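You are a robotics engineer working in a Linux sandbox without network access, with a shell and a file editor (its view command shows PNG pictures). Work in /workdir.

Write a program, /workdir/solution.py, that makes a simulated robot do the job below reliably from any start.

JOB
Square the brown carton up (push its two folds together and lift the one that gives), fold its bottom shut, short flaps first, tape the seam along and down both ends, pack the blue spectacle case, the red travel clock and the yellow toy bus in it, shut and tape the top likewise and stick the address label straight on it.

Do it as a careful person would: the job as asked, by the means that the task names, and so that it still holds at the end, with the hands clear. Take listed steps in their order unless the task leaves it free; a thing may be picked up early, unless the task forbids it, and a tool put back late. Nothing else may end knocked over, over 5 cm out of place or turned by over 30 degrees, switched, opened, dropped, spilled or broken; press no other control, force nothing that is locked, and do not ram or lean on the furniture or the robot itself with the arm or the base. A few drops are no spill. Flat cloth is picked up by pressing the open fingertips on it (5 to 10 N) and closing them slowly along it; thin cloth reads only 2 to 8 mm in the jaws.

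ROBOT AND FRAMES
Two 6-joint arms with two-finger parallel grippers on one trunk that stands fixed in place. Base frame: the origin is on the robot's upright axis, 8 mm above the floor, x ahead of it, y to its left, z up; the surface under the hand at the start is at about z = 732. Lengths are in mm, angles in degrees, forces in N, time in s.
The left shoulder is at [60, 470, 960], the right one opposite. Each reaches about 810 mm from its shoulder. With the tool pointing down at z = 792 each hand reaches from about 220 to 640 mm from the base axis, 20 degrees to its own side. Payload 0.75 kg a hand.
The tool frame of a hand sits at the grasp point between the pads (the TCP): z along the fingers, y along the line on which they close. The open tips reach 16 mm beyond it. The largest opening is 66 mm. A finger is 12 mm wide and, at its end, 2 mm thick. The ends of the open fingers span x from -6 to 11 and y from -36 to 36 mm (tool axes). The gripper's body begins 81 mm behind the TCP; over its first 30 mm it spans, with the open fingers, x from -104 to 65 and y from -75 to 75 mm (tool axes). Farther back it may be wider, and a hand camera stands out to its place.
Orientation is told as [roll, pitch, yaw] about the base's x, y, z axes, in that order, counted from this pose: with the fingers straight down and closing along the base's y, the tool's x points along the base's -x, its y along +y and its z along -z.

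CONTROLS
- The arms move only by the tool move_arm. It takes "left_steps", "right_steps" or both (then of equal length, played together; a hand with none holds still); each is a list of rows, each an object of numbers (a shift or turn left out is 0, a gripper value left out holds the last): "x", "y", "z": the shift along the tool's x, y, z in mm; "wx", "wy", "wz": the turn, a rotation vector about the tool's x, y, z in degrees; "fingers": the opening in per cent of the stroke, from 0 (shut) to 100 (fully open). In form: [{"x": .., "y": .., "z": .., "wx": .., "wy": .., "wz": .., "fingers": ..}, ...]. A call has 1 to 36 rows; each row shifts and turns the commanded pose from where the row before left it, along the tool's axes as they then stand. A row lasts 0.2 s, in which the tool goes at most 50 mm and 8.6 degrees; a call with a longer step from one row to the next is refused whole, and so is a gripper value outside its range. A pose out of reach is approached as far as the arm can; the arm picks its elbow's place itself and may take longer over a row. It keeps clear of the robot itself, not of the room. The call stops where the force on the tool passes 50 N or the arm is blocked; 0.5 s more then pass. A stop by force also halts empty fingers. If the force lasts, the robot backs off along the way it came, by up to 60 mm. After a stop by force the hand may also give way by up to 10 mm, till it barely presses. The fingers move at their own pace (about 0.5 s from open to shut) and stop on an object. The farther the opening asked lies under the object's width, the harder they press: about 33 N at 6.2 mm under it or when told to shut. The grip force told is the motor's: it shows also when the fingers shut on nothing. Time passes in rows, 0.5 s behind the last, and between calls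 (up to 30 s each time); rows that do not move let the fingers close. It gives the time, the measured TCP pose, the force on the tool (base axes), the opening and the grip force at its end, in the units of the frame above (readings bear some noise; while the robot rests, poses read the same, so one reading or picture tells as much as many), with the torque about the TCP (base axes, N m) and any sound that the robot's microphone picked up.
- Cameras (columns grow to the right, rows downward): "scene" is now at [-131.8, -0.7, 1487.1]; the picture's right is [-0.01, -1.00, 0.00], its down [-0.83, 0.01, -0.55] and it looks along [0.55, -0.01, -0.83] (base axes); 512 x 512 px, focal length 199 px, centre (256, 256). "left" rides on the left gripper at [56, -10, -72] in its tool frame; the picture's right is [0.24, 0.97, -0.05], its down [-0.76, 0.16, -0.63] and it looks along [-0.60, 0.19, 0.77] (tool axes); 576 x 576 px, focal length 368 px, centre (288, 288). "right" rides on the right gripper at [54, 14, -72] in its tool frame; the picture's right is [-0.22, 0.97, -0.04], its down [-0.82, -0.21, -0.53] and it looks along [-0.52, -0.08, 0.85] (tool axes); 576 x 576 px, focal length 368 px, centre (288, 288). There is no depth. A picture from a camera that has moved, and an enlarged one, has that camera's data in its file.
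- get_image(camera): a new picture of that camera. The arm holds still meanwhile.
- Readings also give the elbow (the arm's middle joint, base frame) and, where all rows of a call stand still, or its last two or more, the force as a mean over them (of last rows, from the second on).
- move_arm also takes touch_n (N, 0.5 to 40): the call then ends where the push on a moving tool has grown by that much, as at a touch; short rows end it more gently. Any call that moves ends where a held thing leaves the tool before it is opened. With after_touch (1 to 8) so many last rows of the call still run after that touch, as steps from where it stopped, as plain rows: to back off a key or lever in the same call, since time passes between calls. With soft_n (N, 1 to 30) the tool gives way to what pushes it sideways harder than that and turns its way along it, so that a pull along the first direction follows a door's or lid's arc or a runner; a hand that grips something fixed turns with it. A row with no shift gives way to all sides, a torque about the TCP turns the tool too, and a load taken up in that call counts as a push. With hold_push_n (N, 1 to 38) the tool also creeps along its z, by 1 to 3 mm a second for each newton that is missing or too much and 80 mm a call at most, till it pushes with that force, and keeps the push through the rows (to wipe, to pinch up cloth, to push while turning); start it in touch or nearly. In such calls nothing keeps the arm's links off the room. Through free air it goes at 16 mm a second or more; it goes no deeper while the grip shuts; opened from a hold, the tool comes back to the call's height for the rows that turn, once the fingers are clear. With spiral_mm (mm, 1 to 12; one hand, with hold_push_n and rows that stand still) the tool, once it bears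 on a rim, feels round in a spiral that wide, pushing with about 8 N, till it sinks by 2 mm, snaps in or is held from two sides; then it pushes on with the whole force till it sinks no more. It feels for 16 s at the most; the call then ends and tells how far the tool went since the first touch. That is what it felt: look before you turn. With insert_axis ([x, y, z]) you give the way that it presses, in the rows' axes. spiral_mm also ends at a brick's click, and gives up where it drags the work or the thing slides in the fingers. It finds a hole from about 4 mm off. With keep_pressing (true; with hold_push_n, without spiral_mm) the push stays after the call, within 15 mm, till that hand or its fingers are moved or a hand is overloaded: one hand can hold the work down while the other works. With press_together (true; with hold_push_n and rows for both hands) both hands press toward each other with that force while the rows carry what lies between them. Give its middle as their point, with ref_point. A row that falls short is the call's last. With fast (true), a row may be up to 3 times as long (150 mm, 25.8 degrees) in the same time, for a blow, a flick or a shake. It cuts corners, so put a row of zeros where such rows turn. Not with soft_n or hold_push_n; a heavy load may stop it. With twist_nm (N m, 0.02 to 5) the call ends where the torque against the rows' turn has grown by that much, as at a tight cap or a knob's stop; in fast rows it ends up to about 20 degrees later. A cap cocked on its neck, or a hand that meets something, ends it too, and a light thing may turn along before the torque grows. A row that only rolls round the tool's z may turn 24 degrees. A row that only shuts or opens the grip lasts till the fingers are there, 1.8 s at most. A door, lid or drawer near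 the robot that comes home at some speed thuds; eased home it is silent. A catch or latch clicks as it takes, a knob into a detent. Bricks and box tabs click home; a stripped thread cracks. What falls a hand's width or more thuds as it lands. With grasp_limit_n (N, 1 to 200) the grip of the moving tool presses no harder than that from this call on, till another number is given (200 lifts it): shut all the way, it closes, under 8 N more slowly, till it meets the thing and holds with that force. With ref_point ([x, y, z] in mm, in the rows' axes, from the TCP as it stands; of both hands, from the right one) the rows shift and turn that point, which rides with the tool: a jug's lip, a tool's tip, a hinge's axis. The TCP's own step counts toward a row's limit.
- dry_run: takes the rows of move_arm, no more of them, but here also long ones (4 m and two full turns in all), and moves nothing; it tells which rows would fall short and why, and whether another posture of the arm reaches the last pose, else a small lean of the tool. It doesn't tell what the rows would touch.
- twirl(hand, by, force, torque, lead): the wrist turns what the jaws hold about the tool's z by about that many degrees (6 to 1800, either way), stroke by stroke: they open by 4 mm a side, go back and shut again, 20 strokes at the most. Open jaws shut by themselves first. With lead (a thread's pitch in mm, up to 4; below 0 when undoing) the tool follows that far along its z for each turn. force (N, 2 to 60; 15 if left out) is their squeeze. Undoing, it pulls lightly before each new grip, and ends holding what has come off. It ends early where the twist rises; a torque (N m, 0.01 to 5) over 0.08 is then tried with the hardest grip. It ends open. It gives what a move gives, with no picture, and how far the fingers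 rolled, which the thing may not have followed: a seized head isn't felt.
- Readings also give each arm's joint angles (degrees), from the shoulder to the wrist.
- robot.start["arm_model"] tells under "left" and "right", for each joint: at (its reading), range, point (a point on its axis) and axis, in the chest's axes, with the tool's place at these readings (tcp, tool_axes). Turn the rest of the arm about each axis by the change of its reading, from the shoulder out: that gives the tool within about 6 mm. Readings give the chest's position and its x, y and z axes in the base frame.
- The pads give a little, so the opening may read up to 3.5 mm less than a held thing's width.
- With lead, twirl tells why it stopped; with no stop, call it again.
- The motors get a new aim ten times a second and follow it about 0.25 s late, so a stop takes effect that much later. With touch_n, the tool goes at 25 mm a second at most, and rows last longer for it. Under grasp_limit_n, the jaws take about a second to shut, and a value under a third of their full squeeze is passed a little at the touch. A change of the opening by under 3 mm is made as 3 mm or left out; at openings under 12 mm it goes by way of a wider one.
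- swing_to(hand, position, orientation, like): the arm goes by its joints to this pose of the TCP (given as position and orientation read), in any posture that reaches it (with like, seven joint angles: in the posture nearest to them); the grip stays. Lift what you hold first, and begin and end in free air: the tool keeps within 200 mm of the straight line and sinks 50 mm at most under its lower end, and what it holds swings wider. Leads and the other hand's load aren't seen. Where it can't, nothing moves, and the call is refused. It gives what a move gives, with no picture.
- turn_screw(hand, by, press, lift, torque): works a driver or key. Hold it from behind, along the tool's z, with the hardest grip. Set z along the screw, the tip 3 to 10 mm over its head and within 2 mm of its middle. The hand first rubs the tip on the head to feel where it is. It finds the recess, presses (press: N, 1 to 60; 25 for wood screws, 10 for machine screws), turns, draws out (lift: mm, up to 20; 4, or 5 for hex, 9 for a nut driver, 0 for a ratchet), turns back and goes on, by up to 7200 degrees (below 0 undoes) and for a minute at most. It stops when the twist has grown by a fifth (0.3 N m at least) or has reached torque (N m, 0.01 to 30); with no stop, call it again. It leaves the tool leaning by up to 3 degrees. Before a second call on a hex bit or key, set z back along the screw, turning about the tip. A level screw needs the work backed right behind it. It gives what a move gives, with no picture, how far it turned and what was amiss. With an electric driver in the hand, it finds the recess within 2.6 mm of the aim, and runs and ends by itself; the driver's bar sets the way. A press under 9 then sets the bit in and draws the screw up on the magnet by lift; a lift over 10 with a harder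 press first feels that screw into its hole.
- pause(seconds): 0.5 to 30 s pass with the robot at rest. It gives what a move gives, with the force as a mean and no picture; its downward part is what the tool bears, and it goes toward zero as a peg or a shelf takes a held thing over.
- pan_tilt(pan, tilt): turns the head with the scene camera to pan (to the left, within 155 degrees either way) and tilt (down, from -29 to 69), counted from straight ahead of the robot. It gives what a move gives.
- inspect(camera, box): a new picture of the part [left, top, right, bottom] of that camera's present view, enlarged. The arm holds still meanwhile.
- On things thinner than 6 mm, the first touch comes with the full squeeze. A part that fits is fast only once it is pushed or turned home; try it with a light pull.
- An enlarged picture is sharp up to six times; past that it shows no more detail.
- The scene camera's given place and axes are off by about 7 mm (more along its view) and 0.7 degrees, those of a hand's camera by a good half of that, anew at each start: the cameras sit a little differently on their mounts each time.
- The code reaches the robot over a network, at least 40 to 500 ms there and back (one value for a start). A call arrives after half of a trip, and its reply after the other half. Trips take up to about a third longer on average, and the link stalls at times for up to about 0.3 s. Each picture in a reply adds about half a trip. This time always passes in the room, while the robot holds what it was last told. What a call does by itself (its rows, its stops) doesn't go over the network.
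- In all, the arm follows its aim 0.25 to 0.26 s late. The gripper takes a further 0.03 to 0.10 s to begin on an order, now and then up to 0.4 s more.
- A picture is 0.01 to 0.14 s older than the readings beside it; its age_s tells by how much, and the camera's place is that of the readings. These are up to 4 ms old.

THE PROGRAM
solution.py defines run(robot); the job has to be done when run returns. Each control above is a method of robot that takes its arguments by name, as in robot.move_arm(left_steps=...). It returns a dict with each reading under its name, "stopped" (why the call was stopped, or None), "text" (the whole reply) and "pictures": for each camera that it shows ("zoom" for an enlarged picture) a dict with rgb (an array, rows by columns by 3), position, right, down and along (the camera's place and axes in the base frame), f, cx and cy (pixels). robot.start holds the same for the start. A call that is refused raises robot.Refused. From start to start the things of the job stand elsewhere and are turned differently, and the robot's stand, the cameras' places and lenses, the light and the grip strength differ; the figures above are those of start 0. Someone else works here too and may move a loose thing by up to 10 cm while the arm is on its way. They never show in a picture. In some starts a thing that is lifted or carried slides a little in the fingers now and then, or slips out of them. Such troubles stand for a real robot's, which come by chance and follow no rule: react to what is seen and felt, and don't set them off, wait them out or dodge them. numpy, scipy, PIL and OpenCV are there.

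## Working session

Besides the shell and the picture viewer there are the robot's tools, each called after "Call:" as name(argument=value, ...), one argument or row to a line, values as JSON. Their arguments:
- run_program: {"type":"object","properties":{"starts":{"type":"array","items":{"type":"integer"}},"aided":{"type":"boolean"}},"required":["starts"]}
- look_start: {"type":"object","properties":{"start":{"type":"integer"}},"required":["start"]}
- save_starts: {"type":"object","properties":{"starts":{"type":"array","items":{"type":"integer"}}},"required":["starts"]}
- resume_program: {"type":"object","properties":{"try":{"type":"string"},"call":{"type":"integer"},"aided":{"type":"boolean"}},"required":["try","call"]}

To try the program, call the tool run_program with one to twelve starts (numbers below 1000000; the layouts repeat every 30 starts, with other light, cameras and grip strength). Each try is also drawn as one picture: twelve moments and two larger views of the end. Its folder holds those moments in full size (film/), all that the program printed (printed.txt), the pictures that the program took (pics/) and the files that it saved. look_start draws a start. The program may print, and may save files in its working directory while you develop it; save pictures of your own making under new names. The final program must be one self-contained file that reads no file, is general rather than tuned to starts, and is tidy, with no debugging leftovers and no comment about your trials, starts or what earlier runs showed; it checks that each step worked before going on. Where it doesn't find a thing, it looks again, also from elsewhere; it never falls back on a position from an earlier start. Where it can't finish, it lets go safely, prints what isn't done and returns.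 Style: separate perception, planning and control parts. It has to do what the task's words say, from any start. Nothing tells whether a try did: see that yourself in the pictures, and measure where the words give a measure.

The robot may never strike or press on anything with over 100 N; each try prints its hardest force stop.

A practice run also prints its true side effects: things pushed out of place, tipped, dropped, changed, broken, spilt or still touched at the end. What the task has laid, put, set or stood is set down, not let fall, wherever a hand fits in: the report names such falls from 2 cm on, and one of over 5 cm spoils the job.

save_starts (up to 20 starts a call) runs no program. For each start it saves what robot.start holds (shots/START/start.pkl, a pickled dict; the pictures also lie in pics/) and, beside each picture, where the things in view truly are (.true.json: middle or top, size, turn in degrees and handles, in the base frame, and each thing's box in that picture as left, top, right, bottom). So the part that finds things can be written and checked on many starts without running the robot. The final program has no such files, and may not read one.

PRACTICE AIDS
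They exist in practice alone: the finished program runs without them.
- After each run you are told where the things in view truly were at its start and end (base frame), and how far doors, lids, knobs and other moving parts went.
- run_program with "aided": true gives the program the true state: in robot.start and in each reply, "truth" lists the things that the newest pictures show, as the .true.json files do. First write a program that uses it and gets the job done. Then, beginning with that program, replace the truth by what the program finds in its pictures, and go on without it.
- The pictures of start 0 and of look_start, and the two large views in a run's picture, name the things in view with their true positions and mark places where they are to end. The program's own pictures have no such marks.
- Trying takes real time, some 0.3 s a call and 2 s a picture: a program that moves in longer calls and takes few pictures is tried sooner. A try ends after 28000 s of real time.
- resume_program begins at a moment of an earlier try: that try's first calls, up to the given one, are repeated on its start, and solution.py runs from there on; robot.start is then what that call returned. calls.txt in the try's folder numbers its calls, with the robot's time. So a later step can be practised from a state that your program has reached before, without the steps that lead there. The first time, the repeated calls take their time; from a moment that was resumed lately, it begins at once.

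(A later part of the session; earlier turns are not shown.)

```bash
cd /workdir; cat src/p_job.py; cat tmp/t2.py
```

```text
class Squaring(GunHandling):
    """Opening the flat carton into a square tube."""

    undercut = 2.5      # how far under the right fold's crease the fingertips' edges take it

    def find_lying_carton(self):
        """Find the carton, however far it is open."""
        carton = self.find_carton(self.scene.carton, shear=90)
        return self.find_carton(carton._replace(corner=FLAT), shear=0) if FLAT < carton.corner < 7 else carton

    def feel_table(self, poses):
        """Lower fingertips till they bear on the table; gives by how much it is higher than in some poses."""
        heights = dict.fromkeys(poses, 2.0)
        for _ in range(7):
            self.rig.move(step=5, **{side: Goal(pose.shifted(heights[side] * UP), None, -4 * UP)
                                     for side, pose in poses.items()})
            free = [side for side in poses if self.arms[side].force[2] < 7 and self.arms[side].shortfall[2] > -1]
            if not free:
                break
            heights.update({side: heights[side] - 1.5 for side in free})
        rises = {side: self.arms[side].pose.p[2] - pose.p[2] for side, pose in poses.items()}
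        if max(rises.values()) > 5:
            raise Mishap('a finger came down on the carton')
        return rises

    def slide_flat_carton(self, place):
        """The fingertips keep just above the table, where they would wedge."""
        carton, ways = self.scene.carton, plan_sliding(self.scene, place).needed
        self.travel_both({side: way[0] for side, way in ways.items()})
        self.check_unmoved(self.find_carton(carton, shear=0).base, carton.base)
        table = self.feel_table({side: way[1].pose for side, way in ways.items()})
        log('felt', f1(list(table.values())))
        rises = {side: rise + 1.5 for side, rise in table.items()}
        for index in range(1, len(ways['right']) - 2):
            count = int(max(way[index].pose.gap(way[index + 1].pose)[0] for way in ways.values()) / 10) + 1
            for share in np.arange(1, count + 1) / count:
                goals = {side: way[index].toward(way[index + 1], share) for side, way in ways.items()}
                self.rig.move(step=5, **{side: goal._replace(pose=goal.pose.shifted(rises[side] * UP))
                                         for side, goal in goals.items()})
                for side, goal in goals.items():
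                    arm = self.arms[side]
                    too_high = arm.pose.p[2] - goal.pose.p[2] - table[side] - 1
                    rises[side] -= np.clip(too_high, 0, 3) - (arm.force[2] > 6)
        self.rig.move(step=10, **{side: way[-1] for side, way in ways.items()})
        moved = ways['right'][-1].pose.p - ways['right'][0].pose.p
        self.scene.carton = place if 'left' in ways else carton._replace(base=carton.base.shifted(moved))

    def make_room(self):
        """Bring the flat carton to where both hands can open it, with what is in the way put aside."""
        for _ in range(14):
            carton = self.find_lying_carton()
            plan = plan_flat_place(self.scene)
            if plan.slack < 0.4 and not self.gun_is_out:
                better = plan_flat_place(self.scene.imagined(without=GUN))
                if better.slack > 1.5 * plan.slack:
                    self.lay_gun_aside(better.option[0].base.at((LENGTH + WIDTH) * EX))
                    continue
            place, in_the_way = plan.needed
            log('room', round(plan.slack, 2), f0([*(amid(place).p - amid(carton).p)[:2], place.base.yaw - carton.base.yaw]), *[k.name.split()[1] for k in in_the_way])
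            if in_the_way:
                self.put_aside(in_the_way[0])
            elif place is not carton:
                self.slide_flat_carton(place)
            else:
                return carton
        return self.find_lying_carton()

    def press_folds(self, grips, carton, corners, force, down=0.0, step=10):
        """Lead the folds through some shapes of the carton while pushing them together.

        Till the carton is half open, the left fingertips also bear on the table."""
        goals = {side: [] for side in grips}
        for corner in corners:
            shape = carton._replace(corner=max(corner, carton.corner))
            push = force * shape.tube.R @ unit(LENGTH * EX + WIDTH * shape.across)
            pushes = {'left': push * (1, 1, 0) - 8 * UP * (corner < HALF_OPEN), 'right': -push - down * UP}
            for side, grip in grips.items():
                goals[side].append(Goal(grip.pose(shape), None, pushes[side]))
        if not self.rig.move(step=step, rest=1, **goals):
            raise Mishap('the hands were stopped at the folds')

    def take_folds(self, grips, carton):
        """Feel for the table beside both folds, and slide the carton up against the left fingertips."""
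        poses = {side: grip.pose(carton, 6, -6) for side, grip in grips.items()}
        self.rig.move(step=6, rest=1, **{side: [pose, Goal(pose, None, -4 * UP)] for side, pose in poses.items()})
        edges = {side: grip.edge(self.arms[side].pose) for side, grip in grips.items()}
        rises = {side: max(edges[side][2] - grip.edge(poses[side])[2], -3) for side, grip in grips.items()}
        if max(rises.values()) > 5:
            raise Mishap('a finger came down on the carton')
        left = grips['left']._replace(rise=rises['left'])
        right = grips['right']._replace(rise=rises['right'] - self.undercut if carton.corner < 7 else 0)
        slid = carton._replace(base=carton.base @ upright(carton.base.local(edges['left'])[0], 0, 0, 0))
        height = right.pose(slid).p[2]
        for _ in range(3):
            self.rig.move(step=3, right=[right.pose(carton, 6), right.pose(slid, -2)])
            error = self.arms['right'].pose.p[2] - height
            log('height', round(error, 1))
            if abs(error) < 1:
                break
            right = right._replace(rise=right.rise - error)
        grips = {'left': left, 'right': right}
        self.press_folds(grips, slid, [FLAT], 8, step=4)
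        return grips, slid

    def open_folds(self, grips, carton):
        """Push the folds together and lift the right one, harder and harder till it gives."""
        opened = carton._replace(corner=max(carton.corner, 42))
        for force in (13, 17, 21):
            self.press_folds(grips, carton, [13], force, step=6)
            self.press_folds(grips, carton, [opened.corner], 9)
            span = norm(np.subtract(*(grip.edge(self.arms[side].pose) for side, grip in grips.items())))
            excess = span - norm(LENGTH * EX + WIDTH * opened.across)
            log('span', force, round(excess, 1))
            if abs(excess) < 14:
                return
            if excess < 0:
                break
        else:
            self.press_folds(grips, carton, [FLAT], 5)
        self.undercut = np.clip(self.undercut - 1.3 * np.sign(excess), 0, 5)
        ways = {side: self.arms[side].pose.shifted(-SIDES[side] * 6 * carton.base.R[:, 0]) for side in SIDES}
        self.rig.move(step=10, **{side: [pose.shifted(3 * UP), pose.shifted(60 * UP)] for side, pose in ways.items()})
        raise Mishap('the folds do not give' if excess > 0 else 'a fold has slipped off the fingertips')

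    def overbend(self, grips, carton):
        """Carry the right fold on, far past square, since the creases spring back."""
        right = {'right': grips['right']}
        backed = {'left': BACKSTOP, **right}
        self.press_folds({'left': BACKSTOP._replace(lean=grips['left'].lean), **right}, carton, [HALF_OPEN], 7)
        carton = plan_bending_place(self.scene, carton, grips['right'], self.scene.boxes()).option or carton
        self.scene.carton = carton._replace(corner=80.0)
        self.press_folds(backed, carton, (HALF_OPEN, 75, PAST_SQUARE), 7, down=2)
        self.press_folds(backed, carton, [PAST_SQUARE], 5, down=14)
        self.rig.move(left=[BACKSTOP.pose(carton, *away) for away in ((5, 20), (20, 100), (110, 140))])
        self.press_folds(right, carton, (105, 120, OVERBENT), 4, down=12)
        self.rig.move(step=10, right=[grips['right'].pose(carton._replace(corner=corner), 0, up)
                                      for corner, up in ((125, 0), (110, 0), (95, 3), (85, 10), (85, 70))])

    @persistent
    def square_up(self):
        planned = self.make_room()
        grips = plan_opening(planned, self.scene.boxes()).needed
        self.travel_both({side: Goal(grip.pose(planned, 12, 35), FOLD_WIDTHS[side]) for side, grip in grips.items()})
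        carton = self.find_carton(planned, shear=0)
        self.check_unmoved(carton.base, planned.base)
        grips, carton = self.take_folds(grips, carton)
        self.open_folds(grips, carton)
        self.overbend(grips, carton)
        if self.find_lying_carton().corner < 70:
            raise Mishap('the carton does not stay square')


import sys; sys.path.insert(0,'/workdir/dev'); sys.argv=['x','x','x']
from sim import *
def one(st):
    job=make(st); sc=job.scene; out=[]
    [job.rig.swing(h,PARKED[h]) for h in SIDES]
    real=lib.plan_sliding
    def spy(scene,place):
        t=time.time(); p=real(scene,place); s=f'{time.time()-t:.1f}s {p.slack:.2f}'
        for h,w in (p.option or {}).items():
            R=w[1].pose.R; lean=np.degrees(np.arccos(-R[2,2])); f=heading(R[:,2]); roll=(Pose(np.zeros(3),tool_axes(f,lean)).inverse()@w[1].pose).yaw
            s+=f' {h[0]} y{scene.carton.base.local(w[2].pose.at(TIP))[1]:.0f} {f0([f,lean,roll])}'
        out.append(s); return p
    lib.plan_sliding=spy
    try: job.make_room()
    except Trouble as e: out.append(repr(e))
    finally: lib.plan_sliding=real
    return st,out+list(dict.fromkeys(job.rig.robot.notes))
import multiprocessing as mp
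for st,o in mp.Pool(2).imap(one,range(30)):
    if o: print(st,' | '.join(o))
```

```bash
cd /workdir; cat src/h_plan.py src/m_control.py; sed -n 1,302p src/n_hands.py
```

```text
# ======================================================================================
# Planning: room for an arm
# ======================================================================================

def around(*ranges):
    """All combinations of some values, each range given with its best value first; the best come first."""
    ranks = grid(*[np.arange(len(values)) for values in ranges])
    order = np.argsort(((ranks / np.maximum(ranks.max(0), 2)) ** 2).sum(1), kind='stable')
    return [tuple(values[k] for values, k in zip(ranges, rank)) for rank in ranks[order]]


def either_way(reach, step):
    return sorted(steps(reach, step), key=abs)


class Choice(namedtuple('Choice', 'option slack')):
    """An option with its slack: 1 or more is ample, at 0 or less it will not do and the choice is false."""

    def __bool__(self):
        return bool(self.slack > 0)

    @property
    def needed(self):
        """The option, where the job cannot go on without one."""
        if not self:
            raise Cramped('there is no room for the hands')
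        return self.option


def best_of(options, slack):
    """The first option with ample slack. The more fair ones have been seen, the less will do."""
    best, fair = Choice(None, 0.0), 0
    for option in options:
        choice = Choice(option, slack(option))
        best = max(best, choice, key=lambda each: each.slack)
        if best.slack * (1 + fair / 4) >= 1:
            break
        fair += bool(choice)
    return best


def least(slacks):
    """Make one slack of those that a generator yields, ending at the first that will not do."""
    def slack(option):
        lowest = 1.0
        for value in slacks(option):
            lowest = min(lowest, float(value))
            if lowest <= 0:
                break
        return lowest
    return slack


class Room:
    """What one arm, with its hand and its load, has to keep clear of."""

    def __init__(self, side, boxes, width=WIDEST, load=NO_LOAD):
        self.arm, self.blocks = Kinematics(side), Blocks(boxes)
        self.hand = np.vstack([hand_points(round(width))] + [edge_points(box.corners(), 35) for box in load.boxes])

    def gaps(self, q):
        tool, joints, _ = self.arm.chain(q)
        ends = link_box(joints[2], joints[3], 32).corners()
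        forearm = np.linspace(ends[::2], ends[1::2], 8).reshape(-1, 3)
        return self.blocks.gaps(np.vstack([tool.at(self.hand), forearm]))

    def slack(self, way, gap=12.0):
        """1 or more where a way is well within reach and clear by the gap, 0 or less where it is not at all."""
        angles = [self.arm.inverse(goal.pose) for goal in as_goals(way)]
        slack = min(map(self.arm.margin, angles)) / 12
        if slack <= 0 or np.abs(np.diff(angles, axis=0)).max(initial=0) > 170:
            return 0.0
        return min(slack, min(self.gaps(q).min() for q in angles) / gap)

    def choose(self, options, gap=12.0):
        """The best of some ways."""
        return best_of(options, lambda way: self.slack(way, gap))

    def _raised(self, q, shift):
        raised = self.arm.inverse(self.arm.forward(q).shifted(shift), q)
        raised[2] = max(raised[2], CRANK + 20)
        return raised if self.arm.margin(raised) > 0 and np.abs(raised - q).max() < 60 else vec(*raised[:3], *q[3:])

    def _detours(self, start, goal):
        yield []
        for lift in (50, 100, 170, 250):
            first, last = self._raised(start, lift * UP), self._raised(goal, lift * UP)
            yield from ([last], [first], [first, last])
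        chance = np.random.default_rng(0)
        for _ in range(150):
            first, middle, last = (self._raised(q, chance.uniform((-spread, -spread, 0), (spread, spread, 2 * spread)))
                                   for q, spread in ((start, 60), ((start + goal) / 2, 170), (goal, 60)))
            yield [first, middle, last]

    def _spaced(self, corners):
        path = []
        for a, b in zip(corners, corners[1:]):
            poses = [self.arm.forward(q) for q in np.linspace(a, b, 5)]
            rows = max(np.max(np.divide(p.gap(n), (32, 6.4))) for p, n in zip(poses, poses[1:])) * 4
            path += list(np.linspace(a, b, int(max(rows, np.abs(b - a).max() / 12)) + 2)[1:])
        return path

    def route(self, start, pose):
        """Poses that lead from some joint angles to a pose, giving all things a berth."""
        goal = self.arm.inverse(pose)
        ends = [(self.arm.forward(q).p, self.gaps(q)) for q in (start, goal)]

        def is_clear(q, slope, berth):
            here = self.arm.forward(q).p
            needed = np.min([gaps - 5 + slope * norm(here - end) for end, gaps in ends], 0)
            return (self.gaps(q) >= np.minimum(needed, berth)).all()

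        for care in ((0.25, 30), (0, 30), (0, 14), (0, 3)):
            for detour in self._detours(start, goal):
                path = self._spaced([start, *detour, goal])
                if all(is_clear(q, *care) for q in path):
                    return [self.arm.forward(q) for q in path]
        raise Trouble(f'there is no free way for the {self.arm.side} hand')


def raised(side, pose, height):
    """A pose with the fingertips straight above another's, and the hand leaning as far as its reach asks."""
    arm, tip = Kinematics(side), pose.at(TIP) + height * UP
    outward = rot_z(heading(tip - arm.shoulder))
    poses = [tip_pose(tip, outward @ rot_y(-lean) @ outward.T @ pose.R) for lean in range(0, 25, 3)]
    return best_of(poses, lambda each: arm.margin(arm.inverse(each)) / 6).option or poses[0]


def choose_ways(ways, boxes, width=WIDEST):
    """For each hand the best of the ways that ways(side) yields."""
    chosen, slack = {}, 1.0
    for side in SIDES:
        choice = Room(side, boxes, width).choose(ways(side))
        if not choice:
            return choice
        chosen[side], slack = choice.option, min(slack, choice.slack)
    return Choice(chosen, slack)


# ======================================================================================
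# Control
# ======================================================================================

class Arm(Kinematics):
    """What is known of one arm: its readings, where it is meant to be, and the command that holds it there."""

    def __init__(self, side, calibration, reply):
        super().__init__(side)
        self.calibration, self.load = calibration, NO_LOAD
        self.read(reply)
        self.forget_command()
        self.opening = self.width

    def read(self, reply):
        turn = Rotation.from_euler('xyz', reply[self.side + '_orientation'], degrees=True).as_matrix()
        reading = Pose(vec(*reply[self.side + '_position']), turn @ TOOL_DOWN)
        self.q_read = self.inverse(reading, np.delete(reply[self.side + '_joint angles'], 2))
        self.width = reply[self.side + '_gripper_width']
        self.force = vec(*reply[self.side + '_force'])

    def forget_command(self):
        """After a stop the command is only roughly known, till the next swing sets it anew."""
        self.command, self.sure = self.forward(self.q_read), False
        self.q_aim, self.moving, self.push = self.q_read, np.zeros(6), NO_PUSH

    @property
    def zeros(self):
        return self.calibration.joints(self.side)

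    @property
    def q(self):
        return self.q_read + self.zeros

    @property
    def pose(self):
        return self.forward(self.q)

    @property
    def tip(self):
        return self.pose.at(TIP)

    @property
    def aim(self):
        return self.forward(self.q_aim + self.zeros)

    @property
    def shortfall(self):
        """The way from the fingertips to where they are meant to be."""
        return self.aim.at(TIP) - self.tip

    def solids(self):
        return hand_solids(self.pose, self.width) + [link.corners() for link in self.links(self.q)]

    def boxes(self):
        return hand_boxes(self.pose) + self.links(self.q) + self.load.placed(self.pose)

    def command_for(self, pose, push, moving):
        q = self.inverse(pose, self.q_aim) - self.zeros
        return self.forward(q + self.lead(q, moving, push, self.load))

    def next_row(self, pose, width, push):
        q = self.inverse(pose, self.q_aim) - self.zeros
        self.moving = np.clip(self.moving + (q - self.q_aim) / 0.15, -1, 1)
        command = self.command_for(pose, push, self.moving)
        step = self.command.inverse() @ command
        shift, turn = step.p, to_rotvec(step.R)
        shift, turn = shift / max(1.0, norm(shift) / 49), turn / max(1.0, norm(turn) / 8.4)
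        self.command, self.q_aim, self.push = self.command @ Pose(shift, from_rotvec(turn)), q, push
        row = dict(zip(('x', 'y', 'z', 'wx', 'wy', 'wz'), np.round((*shift, *turn), 4).tolist()))
        if width is not None:
            self.opening, row['fingers'] = width, float(np.clip(100 * width / WIDEST, 0, 100))
        return row


class Rig:
    """The robot's controls, with the sag and the friction of the soft joints allowed for."""

    def __init__(self, robot):
        self.robot = robot
        self.calibration = Calibration()
        self.arms = {side: Arm(side, self.calibration, robot.start) for side in SIDES}
        self.wide_view = None
        self.heard = []

    def _take(self, reply):
        for arm in self.arms.values():
            arm.read(reply)
        self.heard += re.findall(r'\w+', ' '.join(re.findall(r'heard: (.*)', reply['text'])))
        return reply

    def _rows(self, goals, step, turn):
        """Rows that take the hands through their goals side by side."""
        rows = {side: [] for side in goals}
        for index in range(max(map(len, goals.values()))):
            legs, count = [], 1
            for side, own in goals.items():
                arm, goal = self.arms[side], own[min(index, len(own) - 1)]
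                end = goal._replace(pose=goal.pose or arm.aim)
                legs.append((arm, Goal(arm.aim, arm.opening, arm.push), end))
                distance, angle = arm.command.gap(arm.command_for(end.pose, end.push, arm.moving))
                count = max(count, int(np.ceil(max(distance / step, angle / turn))))
            for share in np.arange(1, count + 1) / count:
                for arm, start, end in legs:
                    rows[arm.side].append(arm.next_row(*start.toward(end, share)))
        return rows

    def move(self, step=36.0, turn=7.0, rest=0, **orders):
        """Lead one hand or both (left=..., right=...) through poses or goals; False if that was stopped.

        Other orders are passed on to the robot."""
        goals = {side: as_goals(orders.pop(side)) for side in SIDES if side in orders}
        rows = {side: own + [{'x': 0.0}] * rest for side, own in self._rows(goals, step, turn).items()}
        for first in range(0, len(next(iter(rows.values()))), 36):
            part = {side + '_steps': own[first:first + 36] for side, own in rows.items()}
            reply = self._take(self.robot.move_arm(**part, **orders))
            if reply['stopped']:
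                for side in SIDES if 'measured one' in reply['stopped'] else goals:
                    self.arms[side].forget_command()
                return False
            for side in goals:
                self.arms[side].sure &= side + ' hand out of reach' not in reply['text'] and 'hold_push_n' not in orders
        return True

    def grip(self, **widths):
        """Set the jaws of one hand or both, with the arms at rest."""
        return self.move(rest=2, **{side: Goal(None, width, self.arms[side].push) for side, width in widths.items()})

    def swing(self, side, pose):
        """Go to a pose in free air by the robot's own means, which also sets the command anew."""
        arm = self.arms[side]
        q = arm.inverse(pose) - arm.zeros
        moving = np.clip(q - arm.q_read, -1, 1)
        command = arm.forward(q + arm.lead(q, moving, NO_PUSH, arm.load))
        orientation = Rotation.from_matrix(command.R @ TOOL_DOWN).as_euler('xyz', degrees=True)
        try:
            reply = self._take(self.robot.swing_to(hand=side, position=command.p.tolist(),
                                                   orientation=orientation.tolist(), like=np.insert(q, 2, 0).tolist()))
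        except self.robot.Refused:
            return False
        arm.forget_command()
        if not reply['stopped']:
            arm.command, arm.sure, arm.q_aim, arm.moving = command, True, q, moving
        return arm.sure

    def turn_head(self, pan, tilt):
        self._take(self.robot.pan_tilt(pan=pan, tilt=tilt))
        self._take(self.robot.pause(seconds=0.5))
        self.wide_view = Picture.from_reply(self.robot.get_image(camera='scene')['pictures']['scene'])

    def raw_view(self, point, reach):
        """An enlarged picture of what lies within some mm of a point, with the camera as it is told."""
        size = self.wide_view.rgb.shape[0]
        half = int(np.clip(reach * self.wide_view.scale(point), 30, size / 2))
        left, top = np.clip(self.wide_view.project(point).astype(int) - half, 0, size - 2 * half).tolist()
        reply = self.robot.inspect(camera='scene', box=[left, top, left + 2 * half, top + 2 * half])
        return Picture.from_reply(reply['pictures']['zoom'])

    def view(self, point, reach):
        """The same with the calibrated camera, and the mask of what the robot itself hides."""
        picture = self.raw_view(point, reach).corrected(self.calibration.camera)
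        solids = [solid for arm in self.arms.values() for solid in arm.solids()]
        picture.hidden = picture.cover(solids + TRUNK_SOLIDS, 1 + 4 * picture.scale(point))
        return picture

    def hand_view(self, side):
        """A picture from a hand's camera, likewise."""
        arm, picture = self.arms[side], Picture.from_reply(self.robot.get_image(camera=side)['pictures'][side])
        picture.camera = arm.pose @ arm.forward(arm.q_read).inverse() @ picture.camera
        picture.hidden = picture.cover(hand_solids(arm.pose, arm.width)[:2] + TRUNK_SOLIDS, 15)
        return picture


def persistent(step):
    """Make a step begin anew after a mishap, a few times over."""
    @functools.wraps(step)
    def attempts(worker, *arguments):
        for tries_left in range(11, -1, -1):
            try:
                return step(worker, *arguments)
            except Mishap as mishap:
                if not tries_left:
                    raise Trouble(str(mishap)) from None
                print(f'Once more, since {mishap}.')
                worker.back_off()
    return attempts


class Worker:
    """The skills that the steps of the job share: going about safely, and looking again."""

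    HEAD = (-15, 53)

    def __init__(self, robot):
        self.rig = Rig(robot)
        self.arms = self.rig.arms
        self.scene = Scene(self.rig.calibration, self.rig.view)
        self.held, self.stood_back = {}, False

    def gap_to_other(self, side, pose, width):
        arm = self.arms[side]
        room = Room(side, self.arms[OTHER[side]].boxes(), arm.width if width is None else width, arm.load)
        return room.gaps(arm.inverse(pose)).min()

    def travel(self, side, pose, width=None):
        """Take a hand through free air to a pose."""
        arm, scene = self.arms[side], self.scene
        if self.gap_to_other(side, pose, width) < 5 and not self.arms[OTHER[side]].push.any():
            self.park(OTHER[side])
        for _ in range(3):
            boxes = scene.boxes() + [scene.top()] + self.arms[OTHER[side]].boxes()
            boxes += [] if Carton in scene.taken else [scene.carton.box]
            path = Room(side, boxes, max(arm.width, width or 0), arm.load).route(arm.q, pose)
            arrived = self.rig.move(**{side: [Goal(step, width) for step in path]})
            self.check_hold(side)
            if arrived and (not arm.sure or norm(arm.shortfall) > 5):
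                self.rig.swing(side, pose)
            if arrived and arm.sure:
                return
        raise Trouble(f'the {side} hand does not get to its place')

    def travel_both(self, goals):
        for side in sorted(goals, key=lambda side: -self.gap_to_other(side, *goals[side][:2])):
            self.travel(side, *goals[side][:2])

    def shift(self, shifts, width=None, **options):
        """Move hands straight by so much from where they are meant to be."""
        return self.rig.move(**options, **{side: Goal(self.arms[side].aim.shifted(shift), width)
                                           for side, shift in shifts.items()})

    def set_down(self, side, pose, slide):
        """Lower a load till the table takes it over; it may have slid in the jaws by up to so many mm."""
        arm = self.arms[side]
        shortfall, force = np.clip(arm.shortfall[2], -3, 0), arm.force[2]
        for height in np.arange(slide, -5, -5):
            moved = self.rig.move(step=6, **{side: pose.shifted(height * UP)})
            if not moved or shortfall - arm.shortfall[2] > (3 if arm.force[2] > force + 3 else 7):
                break

    def withdraw(self, side, height):
        self.rig.move(step=15, **{side: raised(side, self.arms[side].aim, height)})

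    def back_off(self):
        """Raise the hands that are at the carton."""
        box = self.scene.carton.box
        for side, arm in reversed(self.arms.items()):
            lowest = arm.pose.at(arm.load.contact)
            if box.distance(lowest) < 25:
                self.rig.move(step=10, **{side: Goal()})
                self.withdraw(side, box.corners()[:, 2].max() + 40 - lowest[2])

    def park(self, *sides):
        for side in sides:
            if self.arms[side].pose.gap(PARKED[side])[0] > 20:
                self.travel(side, PARKED[side])

    def from_elsewhere(self, look, free_hands=()):
        """Repeat a look till it finds something: with the hands out of the way, then with the head turned."""
        found = look()
        self.stood_back = not found
        if not found:
            self.park(*free_hands)
            found = look()
        if not found:
            for pan in (14, -14):
                self.rig.turn_head(self.HEAD[0] + pan, self.HEAD[1])
                found = found or look()
            self.rig.turn_head(*self.HEAD)
        return found

    def peek_for(self, side, kind):
        """Look for a thing with a hand's camera: where it was, and along the robot's own front."""
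        scene = self.scene
        spots = [thing.middle for thing in scene.lying([kind])]
        for spot in spots + [vec(210, SIDES[side] * y, scene.table) for y in (350, 150, -50)]:
            plan = plan_peek(scene, side, spot)
            if plan:
                self.travel(side, plan.option[0], WIDEST)
                if scene.find_in(self.rig.hand_view(side), kind, spot, 160):
                    return scene.things[kind]
        raise Trouble(f'the {kind.name} is nowhere to be seen')

    def find(self, kind):
        side = 'right' if kind is GUN else 'left'
        self.park(side)
        thing = self.from_elsewhere(lambda: self.scene.look_for(kind), SIDES)
        return thing or self.peek_for(side, kind)

    def find_carton(self, guess, free_hands=SIDES, **latitude):
        self.scene.carton = guess
        carton = self.from_elsewhere(lambda: self.scene.look_at_carton(guess, **latitude), free_hands)
        if not carton:
            raise Trouble('the carton is not to be seen in the shape that it should have')
        return carton

    def check_unmoved(self, seen, planned):
        """Make sure that the last look left both a thing and the hands where they were expected."""
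        moved, turned = seen.gap(planned)
        if moved > 10 or turned > 8 or self.stood_back:
            raise Mishap('a thing is not where it was')

    def survey(self):
        if not self.from_elsewhere(lambda: self.scene.survey() is None):
            raise Trouble(f'the {self.scene.survey() or "table"} is nowhere to be seen')
        for kind in ITEMS:
            if kind not in self.scene.things:
                self.peek_for('left', kind)

    def drag(self, ways):
        """Slide something over the table under the shut fingers. Their push is kept even, or they would wedge."""
        def advance(share):
            moved = self.rig.move(**{side: Goal(way[1].toward(way[-2], share).shifted(rises[side] * UP), None, pushes[side])
                                     for side, way in ways.items()})
            for side, arm in arms.items():
                excess = arm.force[2] - DRAG_PUSH
                more = vec(*0.25 * (arm.shortfall - offsets[side])[:2], 0.3 * excess)
                pushes[side] = np.clip(pushes[side] + more, -12, 12)
                rises[side] = np.clip(rises[side] + 0.1 * excess, -12, 12)
            return moved

        self.travel_both({side: Goal(way[0], 0) for side, way in ways.items()})
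        self.rig.move(step=8, **{side: way[1] for side, way in ways.items()})
        arms, pushes, rises = {side: self.arms[side] for side in ways}, dict.fromkeys(ways, -4 * UP), dict.fromkeys(ways, 0.0)
        offsets = {side: arm.shortfall for side, arm in arms.items()}
        for _ in range(10):
            if not advance(0) or all(abs(arm.force[2] - DRAG_PUSH) < 3.5 for arm in arms.values()):
                break
        count = int(max(way[1].gap(way[-2])[0] for way in ways.values()) / 10) + 2
        for share in np.minimum(np.arange(1, count + 3) / count, 1):
            if not advance(share):
                break
        self.rig.move(step=10, **{side: [arm.pose.shifted(3 * UP), arm.pose.shifted(28 * UP)] for side, arm in arms.items()})

    def grasp(self, side, what, load, width):
        """Shut the jaws on a thing of about some width."""
        self.rig.grip(**{side: 0})
        self.held[side] = what, width
        self.scene.taken.add(what)
        self.check_hold(side)
        self.arms[side].load = load

    def check_hold(self, side):
        if side in self.held:
            arm, (what, width) = self.arms[side], self.held[side]
            if not 0.7 * width - 1.5 < arm.width < 1.15 * width + 2:
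                self.scene.suppose_under(what, arm.pose.at(arm.load.centre))
                self.release(side, WIDEST)
                raise Mishap(f'the {side} hand has missed or lost what it was to hold')

    def release(self, side, width):
        self.arms[side].load = NO_LOAD
        self.scene.taken.discard(self.held.pop(side)[0])
        self.rig.move(rest=1, **{side: Goal()})
        self.rig.grip(**{side: width})

    def straddle(self, side, kind, pose, width):
        """Bring the open fingers down on either side of a thing. They feel their way, lest they tip it and it wedges."""
        def sinks_to(goal):
            return self.rig.move(step=8, touch_n=15, **{side: goal}) and self.arms[side].shortfall[2] > -6

        self.travel(side, from_above(pose)[0], width)
        if self.scene.is_gone(kind):
            raise Mishap(f'the {kind.name} is not where it was')
        for aside in (0, 5, -5):
            beside = pose.shifted(aside * pose.R[:, 1])
            if aside:
                self.rig.move(step=8, **{side: [self.arms[side].pose.shifted(10 * UP), from_above(beside)[0]]})
            if sinks_to(beside.shifted(11 * UP)) and sinks_to(beside):
                return
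        self.withdraw(side, 80)
        raise Mishap(f'a finger came down on the {kind.name}')

    def pick_up(self, thing, grasp):
        """Take an item in the left hand."""
        self.scene.things[thing.kind] = thing
        pose = thing.pose @ grasp
        self.straddle('left', thing.kind, pose, WIDEST)
        self.grasp('left', thing.kind, Load.held_by(pose, [thing.box], ITEM_WEIGHT), thing.size[1])
        self.shift({'left': 50 * UP}, step=12)
        self.check_hold('left')

    def put_down(self, thing, place, grasp):
        self.travel('left', (place @ grasp).shifted(30 * UP))
        self.set_down('left', place @ grasp, 9)
        self.release('left', WIDEST)
        self.scene.things[thing.kind] = thing._replace(pose=place)
        self.withdraw('left', 60)
        self.find(thing.kind)

    def pull_nearer(self, thing):
        """Slide an item to where it can be picked up, or put aside another one that hinders this."""
        scene, plan = self.scene, plan_pull(self.scene, thing)
        if plan:
            moved, way = plan.option
            self.drag({'left': way})
            scene.things[thing.kind] = moved
            return
        for other in scene.lying(ITEMS):
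            if plan_pull(scene.imagined(without=other.kind), thing) and plan_aside(scene, other):
                return self.put_aside(other.kind)
        raise Trouble(f'the {thing.kind.name} is out of reach')

    @persistent
    def put_aside(self, kind, site=None):
        """Bring an item to a free place on the left, within easy reach also once the carton is at a site."""
        thing = self.find(kind)
        plan = site and plan_aside(self.scene, thing, while_packing(self.scene, site)) or plan_aside(self.scene, thing)
        if not plan:
            self.pull_nearer(thing)
            raise Mishap(f'the {kind.name} had to be pulled nearer')
        grasp, place = plan.option
        self.pick_up(thing, grasp)
        self.put_down(thing, place, grasp)

    def clear_site(self, options, slacks):
        """Choose among some places for the carton, and put aside the items that are in the way there."""
        for _ in range(5):
            place, in_the_way = choose_place(self.scene, options, slacks).needed
            in_the_way += hemmed_in(self.scene, place)
            log('site', f0([*place.base.p[:2], place.base.yaw]), *[k.name.split()[1] for k in in_the_way])
            if not in_the_way:
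                return place
            self.put_aside(in_the_way[0], place)
        return best_of(options, least(functools.partial(slacks, boxes=self.scene.boxes()))).needed

    def show_fingers(self):
        """Show the fingertips to the head's camera in several postures."""
        seen = dict.fromkeys(SIDES, 0)
        for pair in SHOWN:
            poses = {side: tip_pose(place[:3], tool_axes(*place[3:])) for side, place in zip(SIDES, pair)}
            poses = {side: pose for side, pose in poses.items()
                     if Room(side, self.scene.boxes()).gaps(self.arms[side].inverse(pose)).min() > 25}
            if len(poses) < 2 or min(seen.values()) >= 5:
                continue
            self.travel_both({side: Goal(pose, WIDEST) for side, pose in poses.items()})
            left, right = (arm.tip for arm in self.arms.values())
            picture = self.rig.raw_view((left + right) / 2, norm(left - right) / 2 + 100)
            for side, arm in self.arms.items():
                seen[side] += self.rig.calibration.see_fingers(picture, side, arm.q_read, arm.width)
        if min(seen.values()) < 2:
            raise Trouble('the fingertips are not to be seen')
        self.rig.calibration.solve()

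    def touch_table(self, side, near):
        arm, plan = self.arms[side], plan_touch(self.scene, side, near)
        if not plan:
            return
        pose, first = plan.option[0], 8 if self.rig.calibration.touches else 28
        self.travel(side, pose.shifted(75 * UP), 0)
        if self.rig.move(step=5, touch_n=15, **{side: pose.shifted(first * UP)}):
            for height in range(first - 4, -60, -4):
                before = arm.tip[2]
                if not self.rig.move(**{side: pose.shifted(height * UP)}):
                    break
                if arm.force[2] > 20 or (before - arm.tip[2] < 1.5 and arm.shortfall[2] < -3.5):
                    self.rig.calibration.touch(side, arm.q_read)
                    break
        self.rig.move(**{side: pose.shifted(75 * UP)})

    def get_ready(self):
        """Find the things, and bring camera, arms and table into one frame."""
        for side in SIDES:
            self.rig.swing(side, PARKED[side])
        self.rig.turn_head(*self.HEAD)
        self.survey()
        self.show_fingers()
        for side, places in (('right', ((380, -40), (330, -480))), ('left', ((330, 260), (340, 0)))):
            for near in places:
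                self.touch_table(side, near)
            self.park(side)
        if not self.rig.calibration.touches:
            raise Trouble('the table is not to be felt')
        self.survey()
```

```bash
cd /workdir; grep -n "def dragged_at" -A45 runs/132_start90/solution.py; grep -n "def slide_flat_carton" -A22 runs/132_start90/solution.py; grep -n "def make_room" -A28 runs/132_start90/solution.py
```

```text
1549:def dragged_at(carton, along=LENGTH - 15):
1550-    """A frame on top of the flat carton, so far from its left fold."""
1551-    return carton.base @ upright(along, 0, 9.5 + along / 55, 0)
1552-
1553-
1554-def plan_drag(side, start, end, boxes):
1555-    """Poses for a hand that comes down on something, slides it from frame to frame under its fingertips and rises."""
1556-    radial = heading((start.p + end.p) / 2 - Kinematics(side).shoulder)
1557-    spots = [start.p + 30 * UP, *np.linspace(start.p, end.p, 4), end.p + 25 * UP]
1558-    options = around((20, 30, 10, 40, -5), (30, 0, -30), (0, 60, -60)) + around((50, 60), (0, 30), (-90, 90))
1559-    return Room(side, boxes, 0).choose([tip_pose(spot, tool_axes(radial - SIDES[side] * turn, lean, roll))
1560-                                        for spot in spots] for lean, turn, roll in options)
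1561-
1562-
1563-def plan_sliding(carton, place, boxes):
1564-    """The poses of each hand that helps to slide the flat carton toward a place.
1565-
1566-    Where both cannot reach, one draws the carton along by its left end, or shifts it by its middle."""
1567-    def plan(alongs):
1568-        ways, slack = {}, 1.0
1569-        for side, along in alongs.items():
1570-            other_hand = [box for way in ways.values() for pose in way for box in hand_boxes(pose)]
1571-            choice = plan_drag(side, dragged_at(carton, along), dragged_at(place, along), boxes + other_hand)
1572-            ways[side], slack = choice.option or [], min(slack, choice.slack)
1573-        return Choice(ways, slack)
1574-
1575-    at_end, amid = (dragged_at(carton, along).gap(dragged_at(place, along))[0] for along in (30, LENGTH - 15))
1576-    options = [{'left': 30, 'right': LENGTH - 15}] + [{'right': 30}] * int(at_end > amid / 2)
1577-    options += [{'right': along} for along in (LENGTH - 15, 150, 110)]
1578-    best = best_of(options, lambda alongs: 2 * plan(alongs).slack)
1579-    return best and plan(best.option)
1580-
1581-
1582-def item_grasp(thing, lean, cant=0.0):
1583-    """The tool's pose, in an item's frame, that takes it across its width."""
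1584-    axes = rot_x(cant) @ tool_axes(0, lean)
1585-    height = max({CASE: 12.0, BUS: 20.0, CLOCK: 6.0}[thing.kind], 3 + 35 * abs(sin(cant)) + 5 * abs(sin(lean)))
1586-    return tip_pose(height * UP + 9 * axes[:, 2] * (1, 1, 0), axes)
1587-
1588-
1589-def room_for_item(scene, thing):
1590-    return Room('left', scene.boxes(but=[thing.kind]) + [scene.carton.box, scene.top(12)])
1591-
1592-
1593-def is_under_label(scene, thing):
1594-    return scene.overhang.distance(thing.outline() + 60 * UP).min() < 2
2903:    def make_room(self):
2904-        """Bring the flat carton to where both hands can open it, with what is in the way put aside."""
2905-        for _ in range(14):
2906-            carton = self.find_lying_carton()
2907-            plan = plan_flat_place(self.scene)
2908-            if plan.slack < 0.4 and not self.gun_is_out:
2909-                better = plan_flat_place(self.scene.imagined(without=GUN))
2910-                if better.slack > 1.5 * plan.slack:
2911-                    self.lay_gun_aside(better.option[0].base.at((LENGTH + WIDTH) * EX))
2912-                    continue
2913-            place, in_the_way = plan.needed
2914-            log('room', round(plan.slack, 2), f0([*(dragged_at(place).p - dragged_at(carton).p)[:2], place.base.yaw - carton.base.yaw]), *[k.name.split()[1] for k in in_the_way])
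2915-            if in_the_way:
2916-                self.put_aside(in_the_way[0])
2917-            elif place is not carton:
2918-                self.drag(plan_sliding(carton, place, self.scene.boxes()).needed)
2919-                self.scene.carton = place
2920-            else:
2921-                return carton
2922-        return self.find_lying_carton()
2923-
2924-    def press_folds(self, grips, carton, corners, force, down=0.0, step=10):
2925-        """Lead the folds through some shapes of the carton while pushing them together.
2926-
2927-        Till the carton is half open, the left fingertips also bear on the table."""
2928-        goals = {side: [] for side in grips}
2929-        for corner in corners:
2930-            shape = carton._replace(corner=max(corner, carton.corner))
2931-            push = force * shape.tube.R @ unit(LENGTH * EX + WIDTH * shape.across)
```

```bash
cd /workdir; cat dev/sim.py | head -150; ls shots | head -40; ls shots/4 shots/4/pics; sed -n 1,146p src/f_carton.py | head -100
```

```text
"""kinematic dry run on the true layouts: sim.py STEPS STARTS [-v]"""
import sys,time,traceback,types; sys.path.insert(0,'/workdir/dev')
import lib
from lib import *
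DB=pickle.load(open('/workdir/dev/db.pkl','rb')); V='-v' in sys.argv
SAID=[]
lib.log=print if V else (lambda *a:SAID.append(' '.join(map(str,a))) if a[0] in os.environ.get('SAY','').split() else None); lib.truth_line=lambda T:''; lib.print=lib.log
Kinematics.lead=lambda s,*a:np.zeros(6)
class Fake:
    class Refused(Exception): pass
    def __init__(s,st):
        s.start=pickle.load(open(f'/workdir/shots/{st}/start.pkl','rb')); s.fresh={}; s.rows=0; s.notes=[]; s.z=DB[st]['z']
        s.q={h:six(s.start[h+'_joint angles']) for h in SIDES}; s.p={h:Kinematics(h).forward(s.q[h]) for h in SIDES}; s.w=dict.fromkeys(SIDES,66.); s.start=s.rep()
    def rep(s):
        r=dict(s.start); r['pictures']=dict.fromkeys(('zoom','scene'),s.start['pictures']['scene']); r['stopped']=None; r['text']='heard: rip\nheard: snap'
        for h in SIDES:
            p=Kinematics(h).forward(s.q[h]); p=p.shifted(UP*max(0,s.z-p.at(TIP)[2]))
            r[h+'_position']=list(p.p); r[h+'_orientation']=list(Rotation.from_matrix(p.R@TOOL_DOWN).as_euler('xyz',degrees=True)); r[h+'_joint angles']=np.insert(s.q[h],2,0); r[h+'_gripper_width']=s.w[h]
        return r
    def where(s): return '>'.join(f.name for f in traceback.extract_stack() if '_all' in f.filename and f.name not in ('move','attempts'))
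    def put(s,h,p,near,jump):
        K=Kinematics(h); q=K.inverse(p,near); s.p[h]=p
        if K.margin(q)<-3: s.notes.append(f'REACH {h} {s.where()}'); lib.log('reach',f0(q))
        elif jump and np.abs(q-s.q[h]).max()>35: s.notes.append(f'JUMP {h} {s.where()}')
        s.q[h]=q
    def swing_to(s,hand,position,orientation,like): s.put(hand,Pose(vec(*position),R_from_rpy(orientation)),six(like),False); return s.rep()
    def move_arm(s,**k):
        n=max(len(k.get(h+'_steps',[])) for h in SIDES); s.rows+=n+4
        for i in range(n):
            hs=[h for h in SIDES if h+'_steps' in k]
            for h in hs:
                r=k[h+'_steps'][i]; s.put(h,s.p[h]@Pose(vec(*[r.get(a,0) for a in 'xyz']),from_rotvec([r.get('w'+a,0) for a in 'xyz'])),s.q[h],True)
                if 'fingers' in r: s.w[h]=r['fingers']*.66
            if s.job.scene.things and i%2==(n-1)%2:
                for h in hs:
                    o=Kinematics(OTHER[h]); qo=s.q[OTHER[h]]; g=Room(h,s.job.scene.fixtures()+hand_boxes(o.forward(qo))[:4]+o.links(qo),s.w[h]).gaps(s.q[h])
                    if g.min()<2 and not (g.argmin()==2 and 'take_label' in s.where()): s.notes.append(f"HIT {h} {'leaflet feeder label plate baseL baseR rail motor bracket camera upper fore'.split()[g.argmin()]} {s.where()}")
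        return s.rep()
    def inspect(s,**k): return {'pictures':s.rep()['pictures']}
    get_image=inspect
    def __getattr__(s,n): return lambda **k:s.rep()
lib._move=Rig.move
for a in sys.argv[3:]:
    if a.endswith('.py'): exec(open(a).read(),vars(lib))
def make(st):
    job=Job(Fake(st)); job.rig.robot.job=job; d=DB[st]; sc=job.scene; z=d['z']
    def survey():
        for n,v in d.items():
            if n.isupper(): k=getattr(lib,n); sc.things[k]=Thing(k,upright(v[0],v[1],z,v[2]),vec(v[3],v[3],v[4]),0)
        sc.carton=Carton.flat(upright(*d['carton'][:2],z,d['carton'][2]))
    def look(guess,**k): sc.carton=guess; return guess
    sc.survey=survey; sc.look_for=lambda k,*a,**kw:sc.things[k]; sc.look_at_carton=look
    c=job.rig.calibration; c.table=z; c.see_fingers=lambda *a:True; c.solve=lambda:None
    job.rig.turn_head(0,0); survey()
    exec(open('/workdir/dev/stubs.py').read(),{**vars(lib),'job':job,'sc':sc,'lib':lib})
    return job
def one(st):
    SAID.clear(); job=make(st); t=time.time(); names=sys.argv[1].split(','); out=''
    if ':' in names[0]:
        N=[n for n,_ in Job.STEPS]; lo,hi=names[0].split(':'); names=N[N.index(lo) if lo else 0:N.index(hi)+1 if hi else None]
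    if names[0]!='get_ready': [job.rig.swing(h,PARKED[h]) for h in SIDES]
    for n in names:
        try: (getattr(job,n) if hasattr(job,n) else lambda:getattr(lib,n)(job))(); lib.log('==',n,f0(job.scene.carton.base.p[:2]),round(job.scene.carton.base.yaw))
        except Trouble as e: out=f'TROUBLE {e} @'+'>'.join(f.name for f in traceback.extract_tb(e.__traceback__)[1:] if f.name!='attempts'); break
    c=job.scene.carton.base
    return f'{st} {time.time()-t:.0f}s sim{job.rig.robot.rows*.2:.0f} {f0([*c.p[:2],c.yaw])} {" ".join(SAID)} {out} '+'; '.join(dict.fromkeys(job.rig.robot.notes))
if __name__=='__main__':
    import multiprocessing as mp
    S=range(30) if sys.argv[2]=='all' else eval(sys.argv[2]+',')
    for r in (map(one,S) if V else mp.Pool(2).imap(one,S)): print(r,flush=True)
0
1
10
1002
11
12
13
14
15
16
17
18
19
2
20
21
22
23
24
25
26
27
28
29
3
32
4
45
5
6
7
8
9
shots/4:
pics
start.pkl

shots/4/pics:
000_left.json
000_left.png
000_left.true.json
000_right.json
000_right.png
000_right.true.json
000_scene.json
000_scene.png
000_scene.true.json
# ======================================================================================
# Perception: the carton
# ======================================================================================

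LENGTH, WIDTH, DEPTH, FLAP, BOARD = 210.0, 140.0, 101.0, 70.0, 3.5
FRONT, RIGHT, BACK, LEFT = range(4)
HALF_WALLS = [vec(LENGTH / 2, 0, DEPTH / 2), vec(WIDTH / 2, 0, DEPTH / 2 - BOARD)] * 2
END, SIDE = LENGTH / 2 + BOARD, WIDTH / 2 + BOARD
TAPE_WIDTH = 48.0
FLAT = 2.0      # the angle at the folds of a flat carton


class Carton(namedtuple('Carton', 'base lying corner flaps under')):
    """The carton's place and shape.

    `base` is on the table with x along the long walls, from left to right: under the left fold while
    the carton lies, else under its middle. `corner` is the angle between the front and the left wall.
    `flaps` tells how far inward each flap at the free end is bent, `under` the same for the other end."""

    @classmethod
    def flat(cls, base):
        return cls(base, True, FLAT, np.zeros(4), 0.0)

    @classmethod
    def standing(cls, base, under, flaps=0.0):
        return cls(base, False, 90.0, np.zeros(4) + flaps, under)

    @property
    def across(self):
        return vec(cos(self.corner), sin(self.corner), 0)

    @property
    def tube(self):
        """The frame in the middle of the walls: y toward the back wall, z toward the free end."""
        if self.lying:
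            fold = self.base @ Pose(BOARD * UP, rot_x(90))
            return Pose(fold.at(LENGTH / 2 * EX + WIDTH / 2 * self.across), fold.R)
        return self.base.shifted((DEPTH / 2 + (BOARD if self.under else FLAP)) * UP)

    @property
    def rim(self):
        """The frame between the hinges of the long flaps at the free end."""
        return self.tube @ upright(0, 0, DEPTH / 2, 0)

    def wall(self, k):
        """The frame in the middle of a wall's inner face: y inward, z toward the free end."""
        is_long = k in (FRONT, BACK)
        wall = upright(*(-WIDTH / 2 * self.across), 0) if is_long else upright(LENGTH / 2, 0, 0, self.corner)
        return self.tube @ upright(0, 0, 0, 180 * (k in (BACK, LEFT))) @ wall

    def hinge(self, k):
        return self.wall(k) @ upright(0, 0, HALF_WALLS[k][2], 0)

    def panels(self):
        """For each wall: itself, its free flap and its other flap."""
        panels = []
        for k, (angle, half) in enumerate(zip(self.flaps, HALF_WALLS)):
            wall, side = self.wall(k), half[0] - 3
            panels += [Box(wall, -half - BOARD * EY, half),
                       Box(wall @ Pose(half * UP, rot_x(-angle)), vec(-side, -BOARD, 0), vec(side, 0, FLAP)),
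                       Box(wall @ Pose(-half * UP, rot_x(self.under)), vec(-side, -BOARD, -FLAP), vec(side, 0, 0))]
        return panels

    def solids(self):
        return [panel.corners() for panel in self.panels()]

    @property
    def box(self):
        corners = self.base.local(np.vstack(self.solids()))
        return Box(self.base, corners.min(0), corners.max(0))

    @property
    def middle(self):
        return self.tube.p

    def outline(self):
        """Points along the edges of the board."""
        return self.base.at(carton_outline(self.lying, round(self.corner), tuple(np.round(self.flaps)), self.under))

    @property
    def shut(self):
        return self.flaps.min() > 85

    @property
    def full(self):
        return self.shut and self.under > 0

    def lines(self, picture, spacing=14):
        """The edges that the camera can see: of the board or, on a shut carton, of its outline and the tape."""
        panels = self.panels()
        if self.shut:
            tape = self.rim.at(box_corners((-END, -TAPE_WIDTH / 2, BOARD), (END, TAPE_WIDTH / 2, BOARD)))
            return Lines.joined([silhouettes(picture, [solid], spacing) for solid in (tape, np.vstack(self.solids()))])
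        sides, top, bottom = [(0, 1), (2, 3), (4, 5), (6, 7)], [(1, 5), (3, 7)], [(0, 4), (2, 6)]
        pairs = itertools.cycle((sides[:3] + top + bottom, sides + top, sides + bottom))
        ends = np.vstack([panel.corners()[np.array(pair)] for panel, pair in zip(panels, pairs)])
        lines = Lines.between(ends[:, 0], ends[:, 1], spacing)
        return lines.where(~Blocks(panels).hide(picture.camera.p, lines.points))

    def tumbled(self):
```

```bash
cd /workdir; python3 dev/mont.py 2 512 shots/4/pics/000_scene.png shots/23/pics/000_scene.png shots/24/pics/000_scene.png shots/26/pics/000_scene.png; cat > tmp/t3.py <<'E'
import sys; sys.path.insert(0,'/workdir/dev'); sys.argv=['x','x','x']
from sim import *
def one(st):
    job=make(st); sc=job.scene; out=[]
    [job.rig.swing(h,PARKED[h]) for h in SIDES]
    def slide(place):
        c=sc.carton
        s=f'L{f0(c.base.p[:2])} R{f0(c.base.at(350*EX)[:2])} yaw{c.base.yaw:.0f} -> L{f0(place.base.p[:2])} R{f0(place.base.at(350*EX)[:2])} yaw{place.base.yaw:.0f}\n'
        start=amid(c); end=amid(place)
        for side in SIDES:
            for sh in ((0,0),(0,0.5),(0,1)):
                s+=f'    {side} {sh} '
                for y in range(-105,106,30):
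                    edge = upright(-SIDES[side] * (LENGTH + WIDTH) / 2, y, 0, 90 - 90 * SIDES[side])
                    s+=f'{plan_shove(sc, side, [start.toward(end, share) @ edge for share in np.linspace(*sh, 3)], 0).slack:.1f} '
            s+='\n'
        out.append(s); sc.carton=place
    job.slide_flat_carton=slide
    try: job.make_room()
    except Trouble as e: out.append(repr(e))
    return st,out
import multiprocessing as mp
for st,o in mp.Pool(2).imap(one,(4,11,15,23,24,26)):
    if o: print(st,' | '.join(o))
E
cd dev; OMP_NUM_THREADS=1 python3 ../tmp/t3.py
```

```text
4 L[508, 44] R[248, -190] yaw-138 -> L[360, 100] R[391, -249] yaw-85
    left (0, 0) 0.0 0.0 0.1 0.8 0.0 0.3 0.5 0.1     left (0, 0.5) 0.0 0.0 0.0 0.0 0.0 0.0 0.0 0.0     left (0, 1) 0.0 0.0 0.0 0.0 0.0 0.0 0.0 0.0 
    right (0, 0) 0.0 0.0 0.0 0.0 0.7 0.9 0.8 0.9     right (0, 0.5) 0.0 0.0 0.0 0.0 0.7 0.9 0.9 0.5     right (0, 1) 0.0 0.0 0.0 0.0 0.7 0.9 0.9 0.7 

11 L[331, -234] R[252, -575] yaw-103 -> L[320, -160] R[320, -510] yaw-90
    left (0, 0) 0.0 0.0 0.0 0.0 0.0 0.0 0.0 0.0     left (0, 0.5) 0.0 0.0 0.0 0.0 0.0 0.0 0.0 0.0     left (0, 1) 0.0 0.0 0.0 0.0 0.0 0.0 0.0 0.0 
    right (0, 0) 0.0 0.0 0.9 1.1 0.9 2.3 2.5 1.5     right (0, 0.5) 0.0 0.0 0.9 1.4 1.1 2.3 2.5 1.2     right (0, 1) 0.0 0.0 0.9 0.9 1.3 2.4 2.6 1.0 

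15 L[313, -322] R[187, -649] yaw-111 -> L[320, -160] R[320, -510] yaw-90
    left (0, 0) 0.0 0.0 0.0 0.0 0.0 0.0 0.0 0.0     left (0, 0.5) 0.0 0.0 0.0 0.0 0.0 0.0 0.0 0.0     left (0, 1) 0.0 0.0 0.0 0.0 0.0 0.0 0.0 0.0 
    right (0, 0) 0.0 0.0 0.0 0.0 0.6 1.0 1.1 0.6     right (0, 0.5) 0.0 0.0 0.0 0.0 0.7 1.0 1.4 0.5     right (0, 1) 0.0 0.0 0.0 0.0 0.9 0.9 0.7 0.4 

23 L[528, -54] R[331, -344] yaw-124 -> L[440, -80] R[471, -429] yaw-85
    left (0, 0) 1.4 0.9 0.0 0.0 0.0 0.0 0.0 0.0     left (0, 0.5) 0.2 0.4 0.3 0.0 0.0 0.0 0.0 0.0     left (0, 1) 0.0 0.0 0.0 0.1 0.0 0.0 0.0 0.0 
    right (0, 0) 0.0 1.2 0.6 0.8 1.0 0.8 1.1 1.3     right (0, 0.5) 0.0 1.5 0.7 0.9 0.9 1.1 1.0 1.4     right (0, 1) 0.0 0.6 0.8 0.9 1.0 1.5 1.6 1.4 

24 L[520, -107] R[338, -406] yaw-121 -> L[420, -100] R[568, -417] yaw-65
    left (0, 0) 0.0 0.2 0.3 0.0 0.0 0.0 0.0 0.0     left (0, 0.5) 0.0 0.1 0.3 0.0 0.0 0.0 0.0 0.0     left (0, 1) 0.0 0.0 0.0 0.0 0.0 0.0 0.0 0.0 
    right (0, 0) 0.0 0.0 0.7 0.9 1.0 1.2 0.8 0.5     right (0, 0.5) 0.0 0.0 0.4 0.5 0.3 0.1 0.0 0.0     right (0, 1) 0.0 0.0 0.8 0.4 0.6 0.5 0.5 0.0 

26 L[251, -25] R[299, -372] yaw-82 -> L[320, -60] R[351, -409] yaw-85
    left (0, 0) 0.0 0.0 0.0 0.0 0.0 0.0 0.5 0.2     left (0, 0.5) 0.0 0.0 0.0 0.0 0.0 0.0 0.2 0.0     left (0, 1) 0.0 0.0 0.0 0.0 0.0 0.0 0.0 0.0 
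    right (0, 0) 0.0 0.0 1.3 1.5 1.8 2.0 2.2 2.5     right (0, 0.5) 0.0 0.0 1.2 1.5 1.7 1.9 2.1 2.4     right (0, 1) 0.0 0.0 1.3 1.5 1.7 1.9 1.9 1.5 
```

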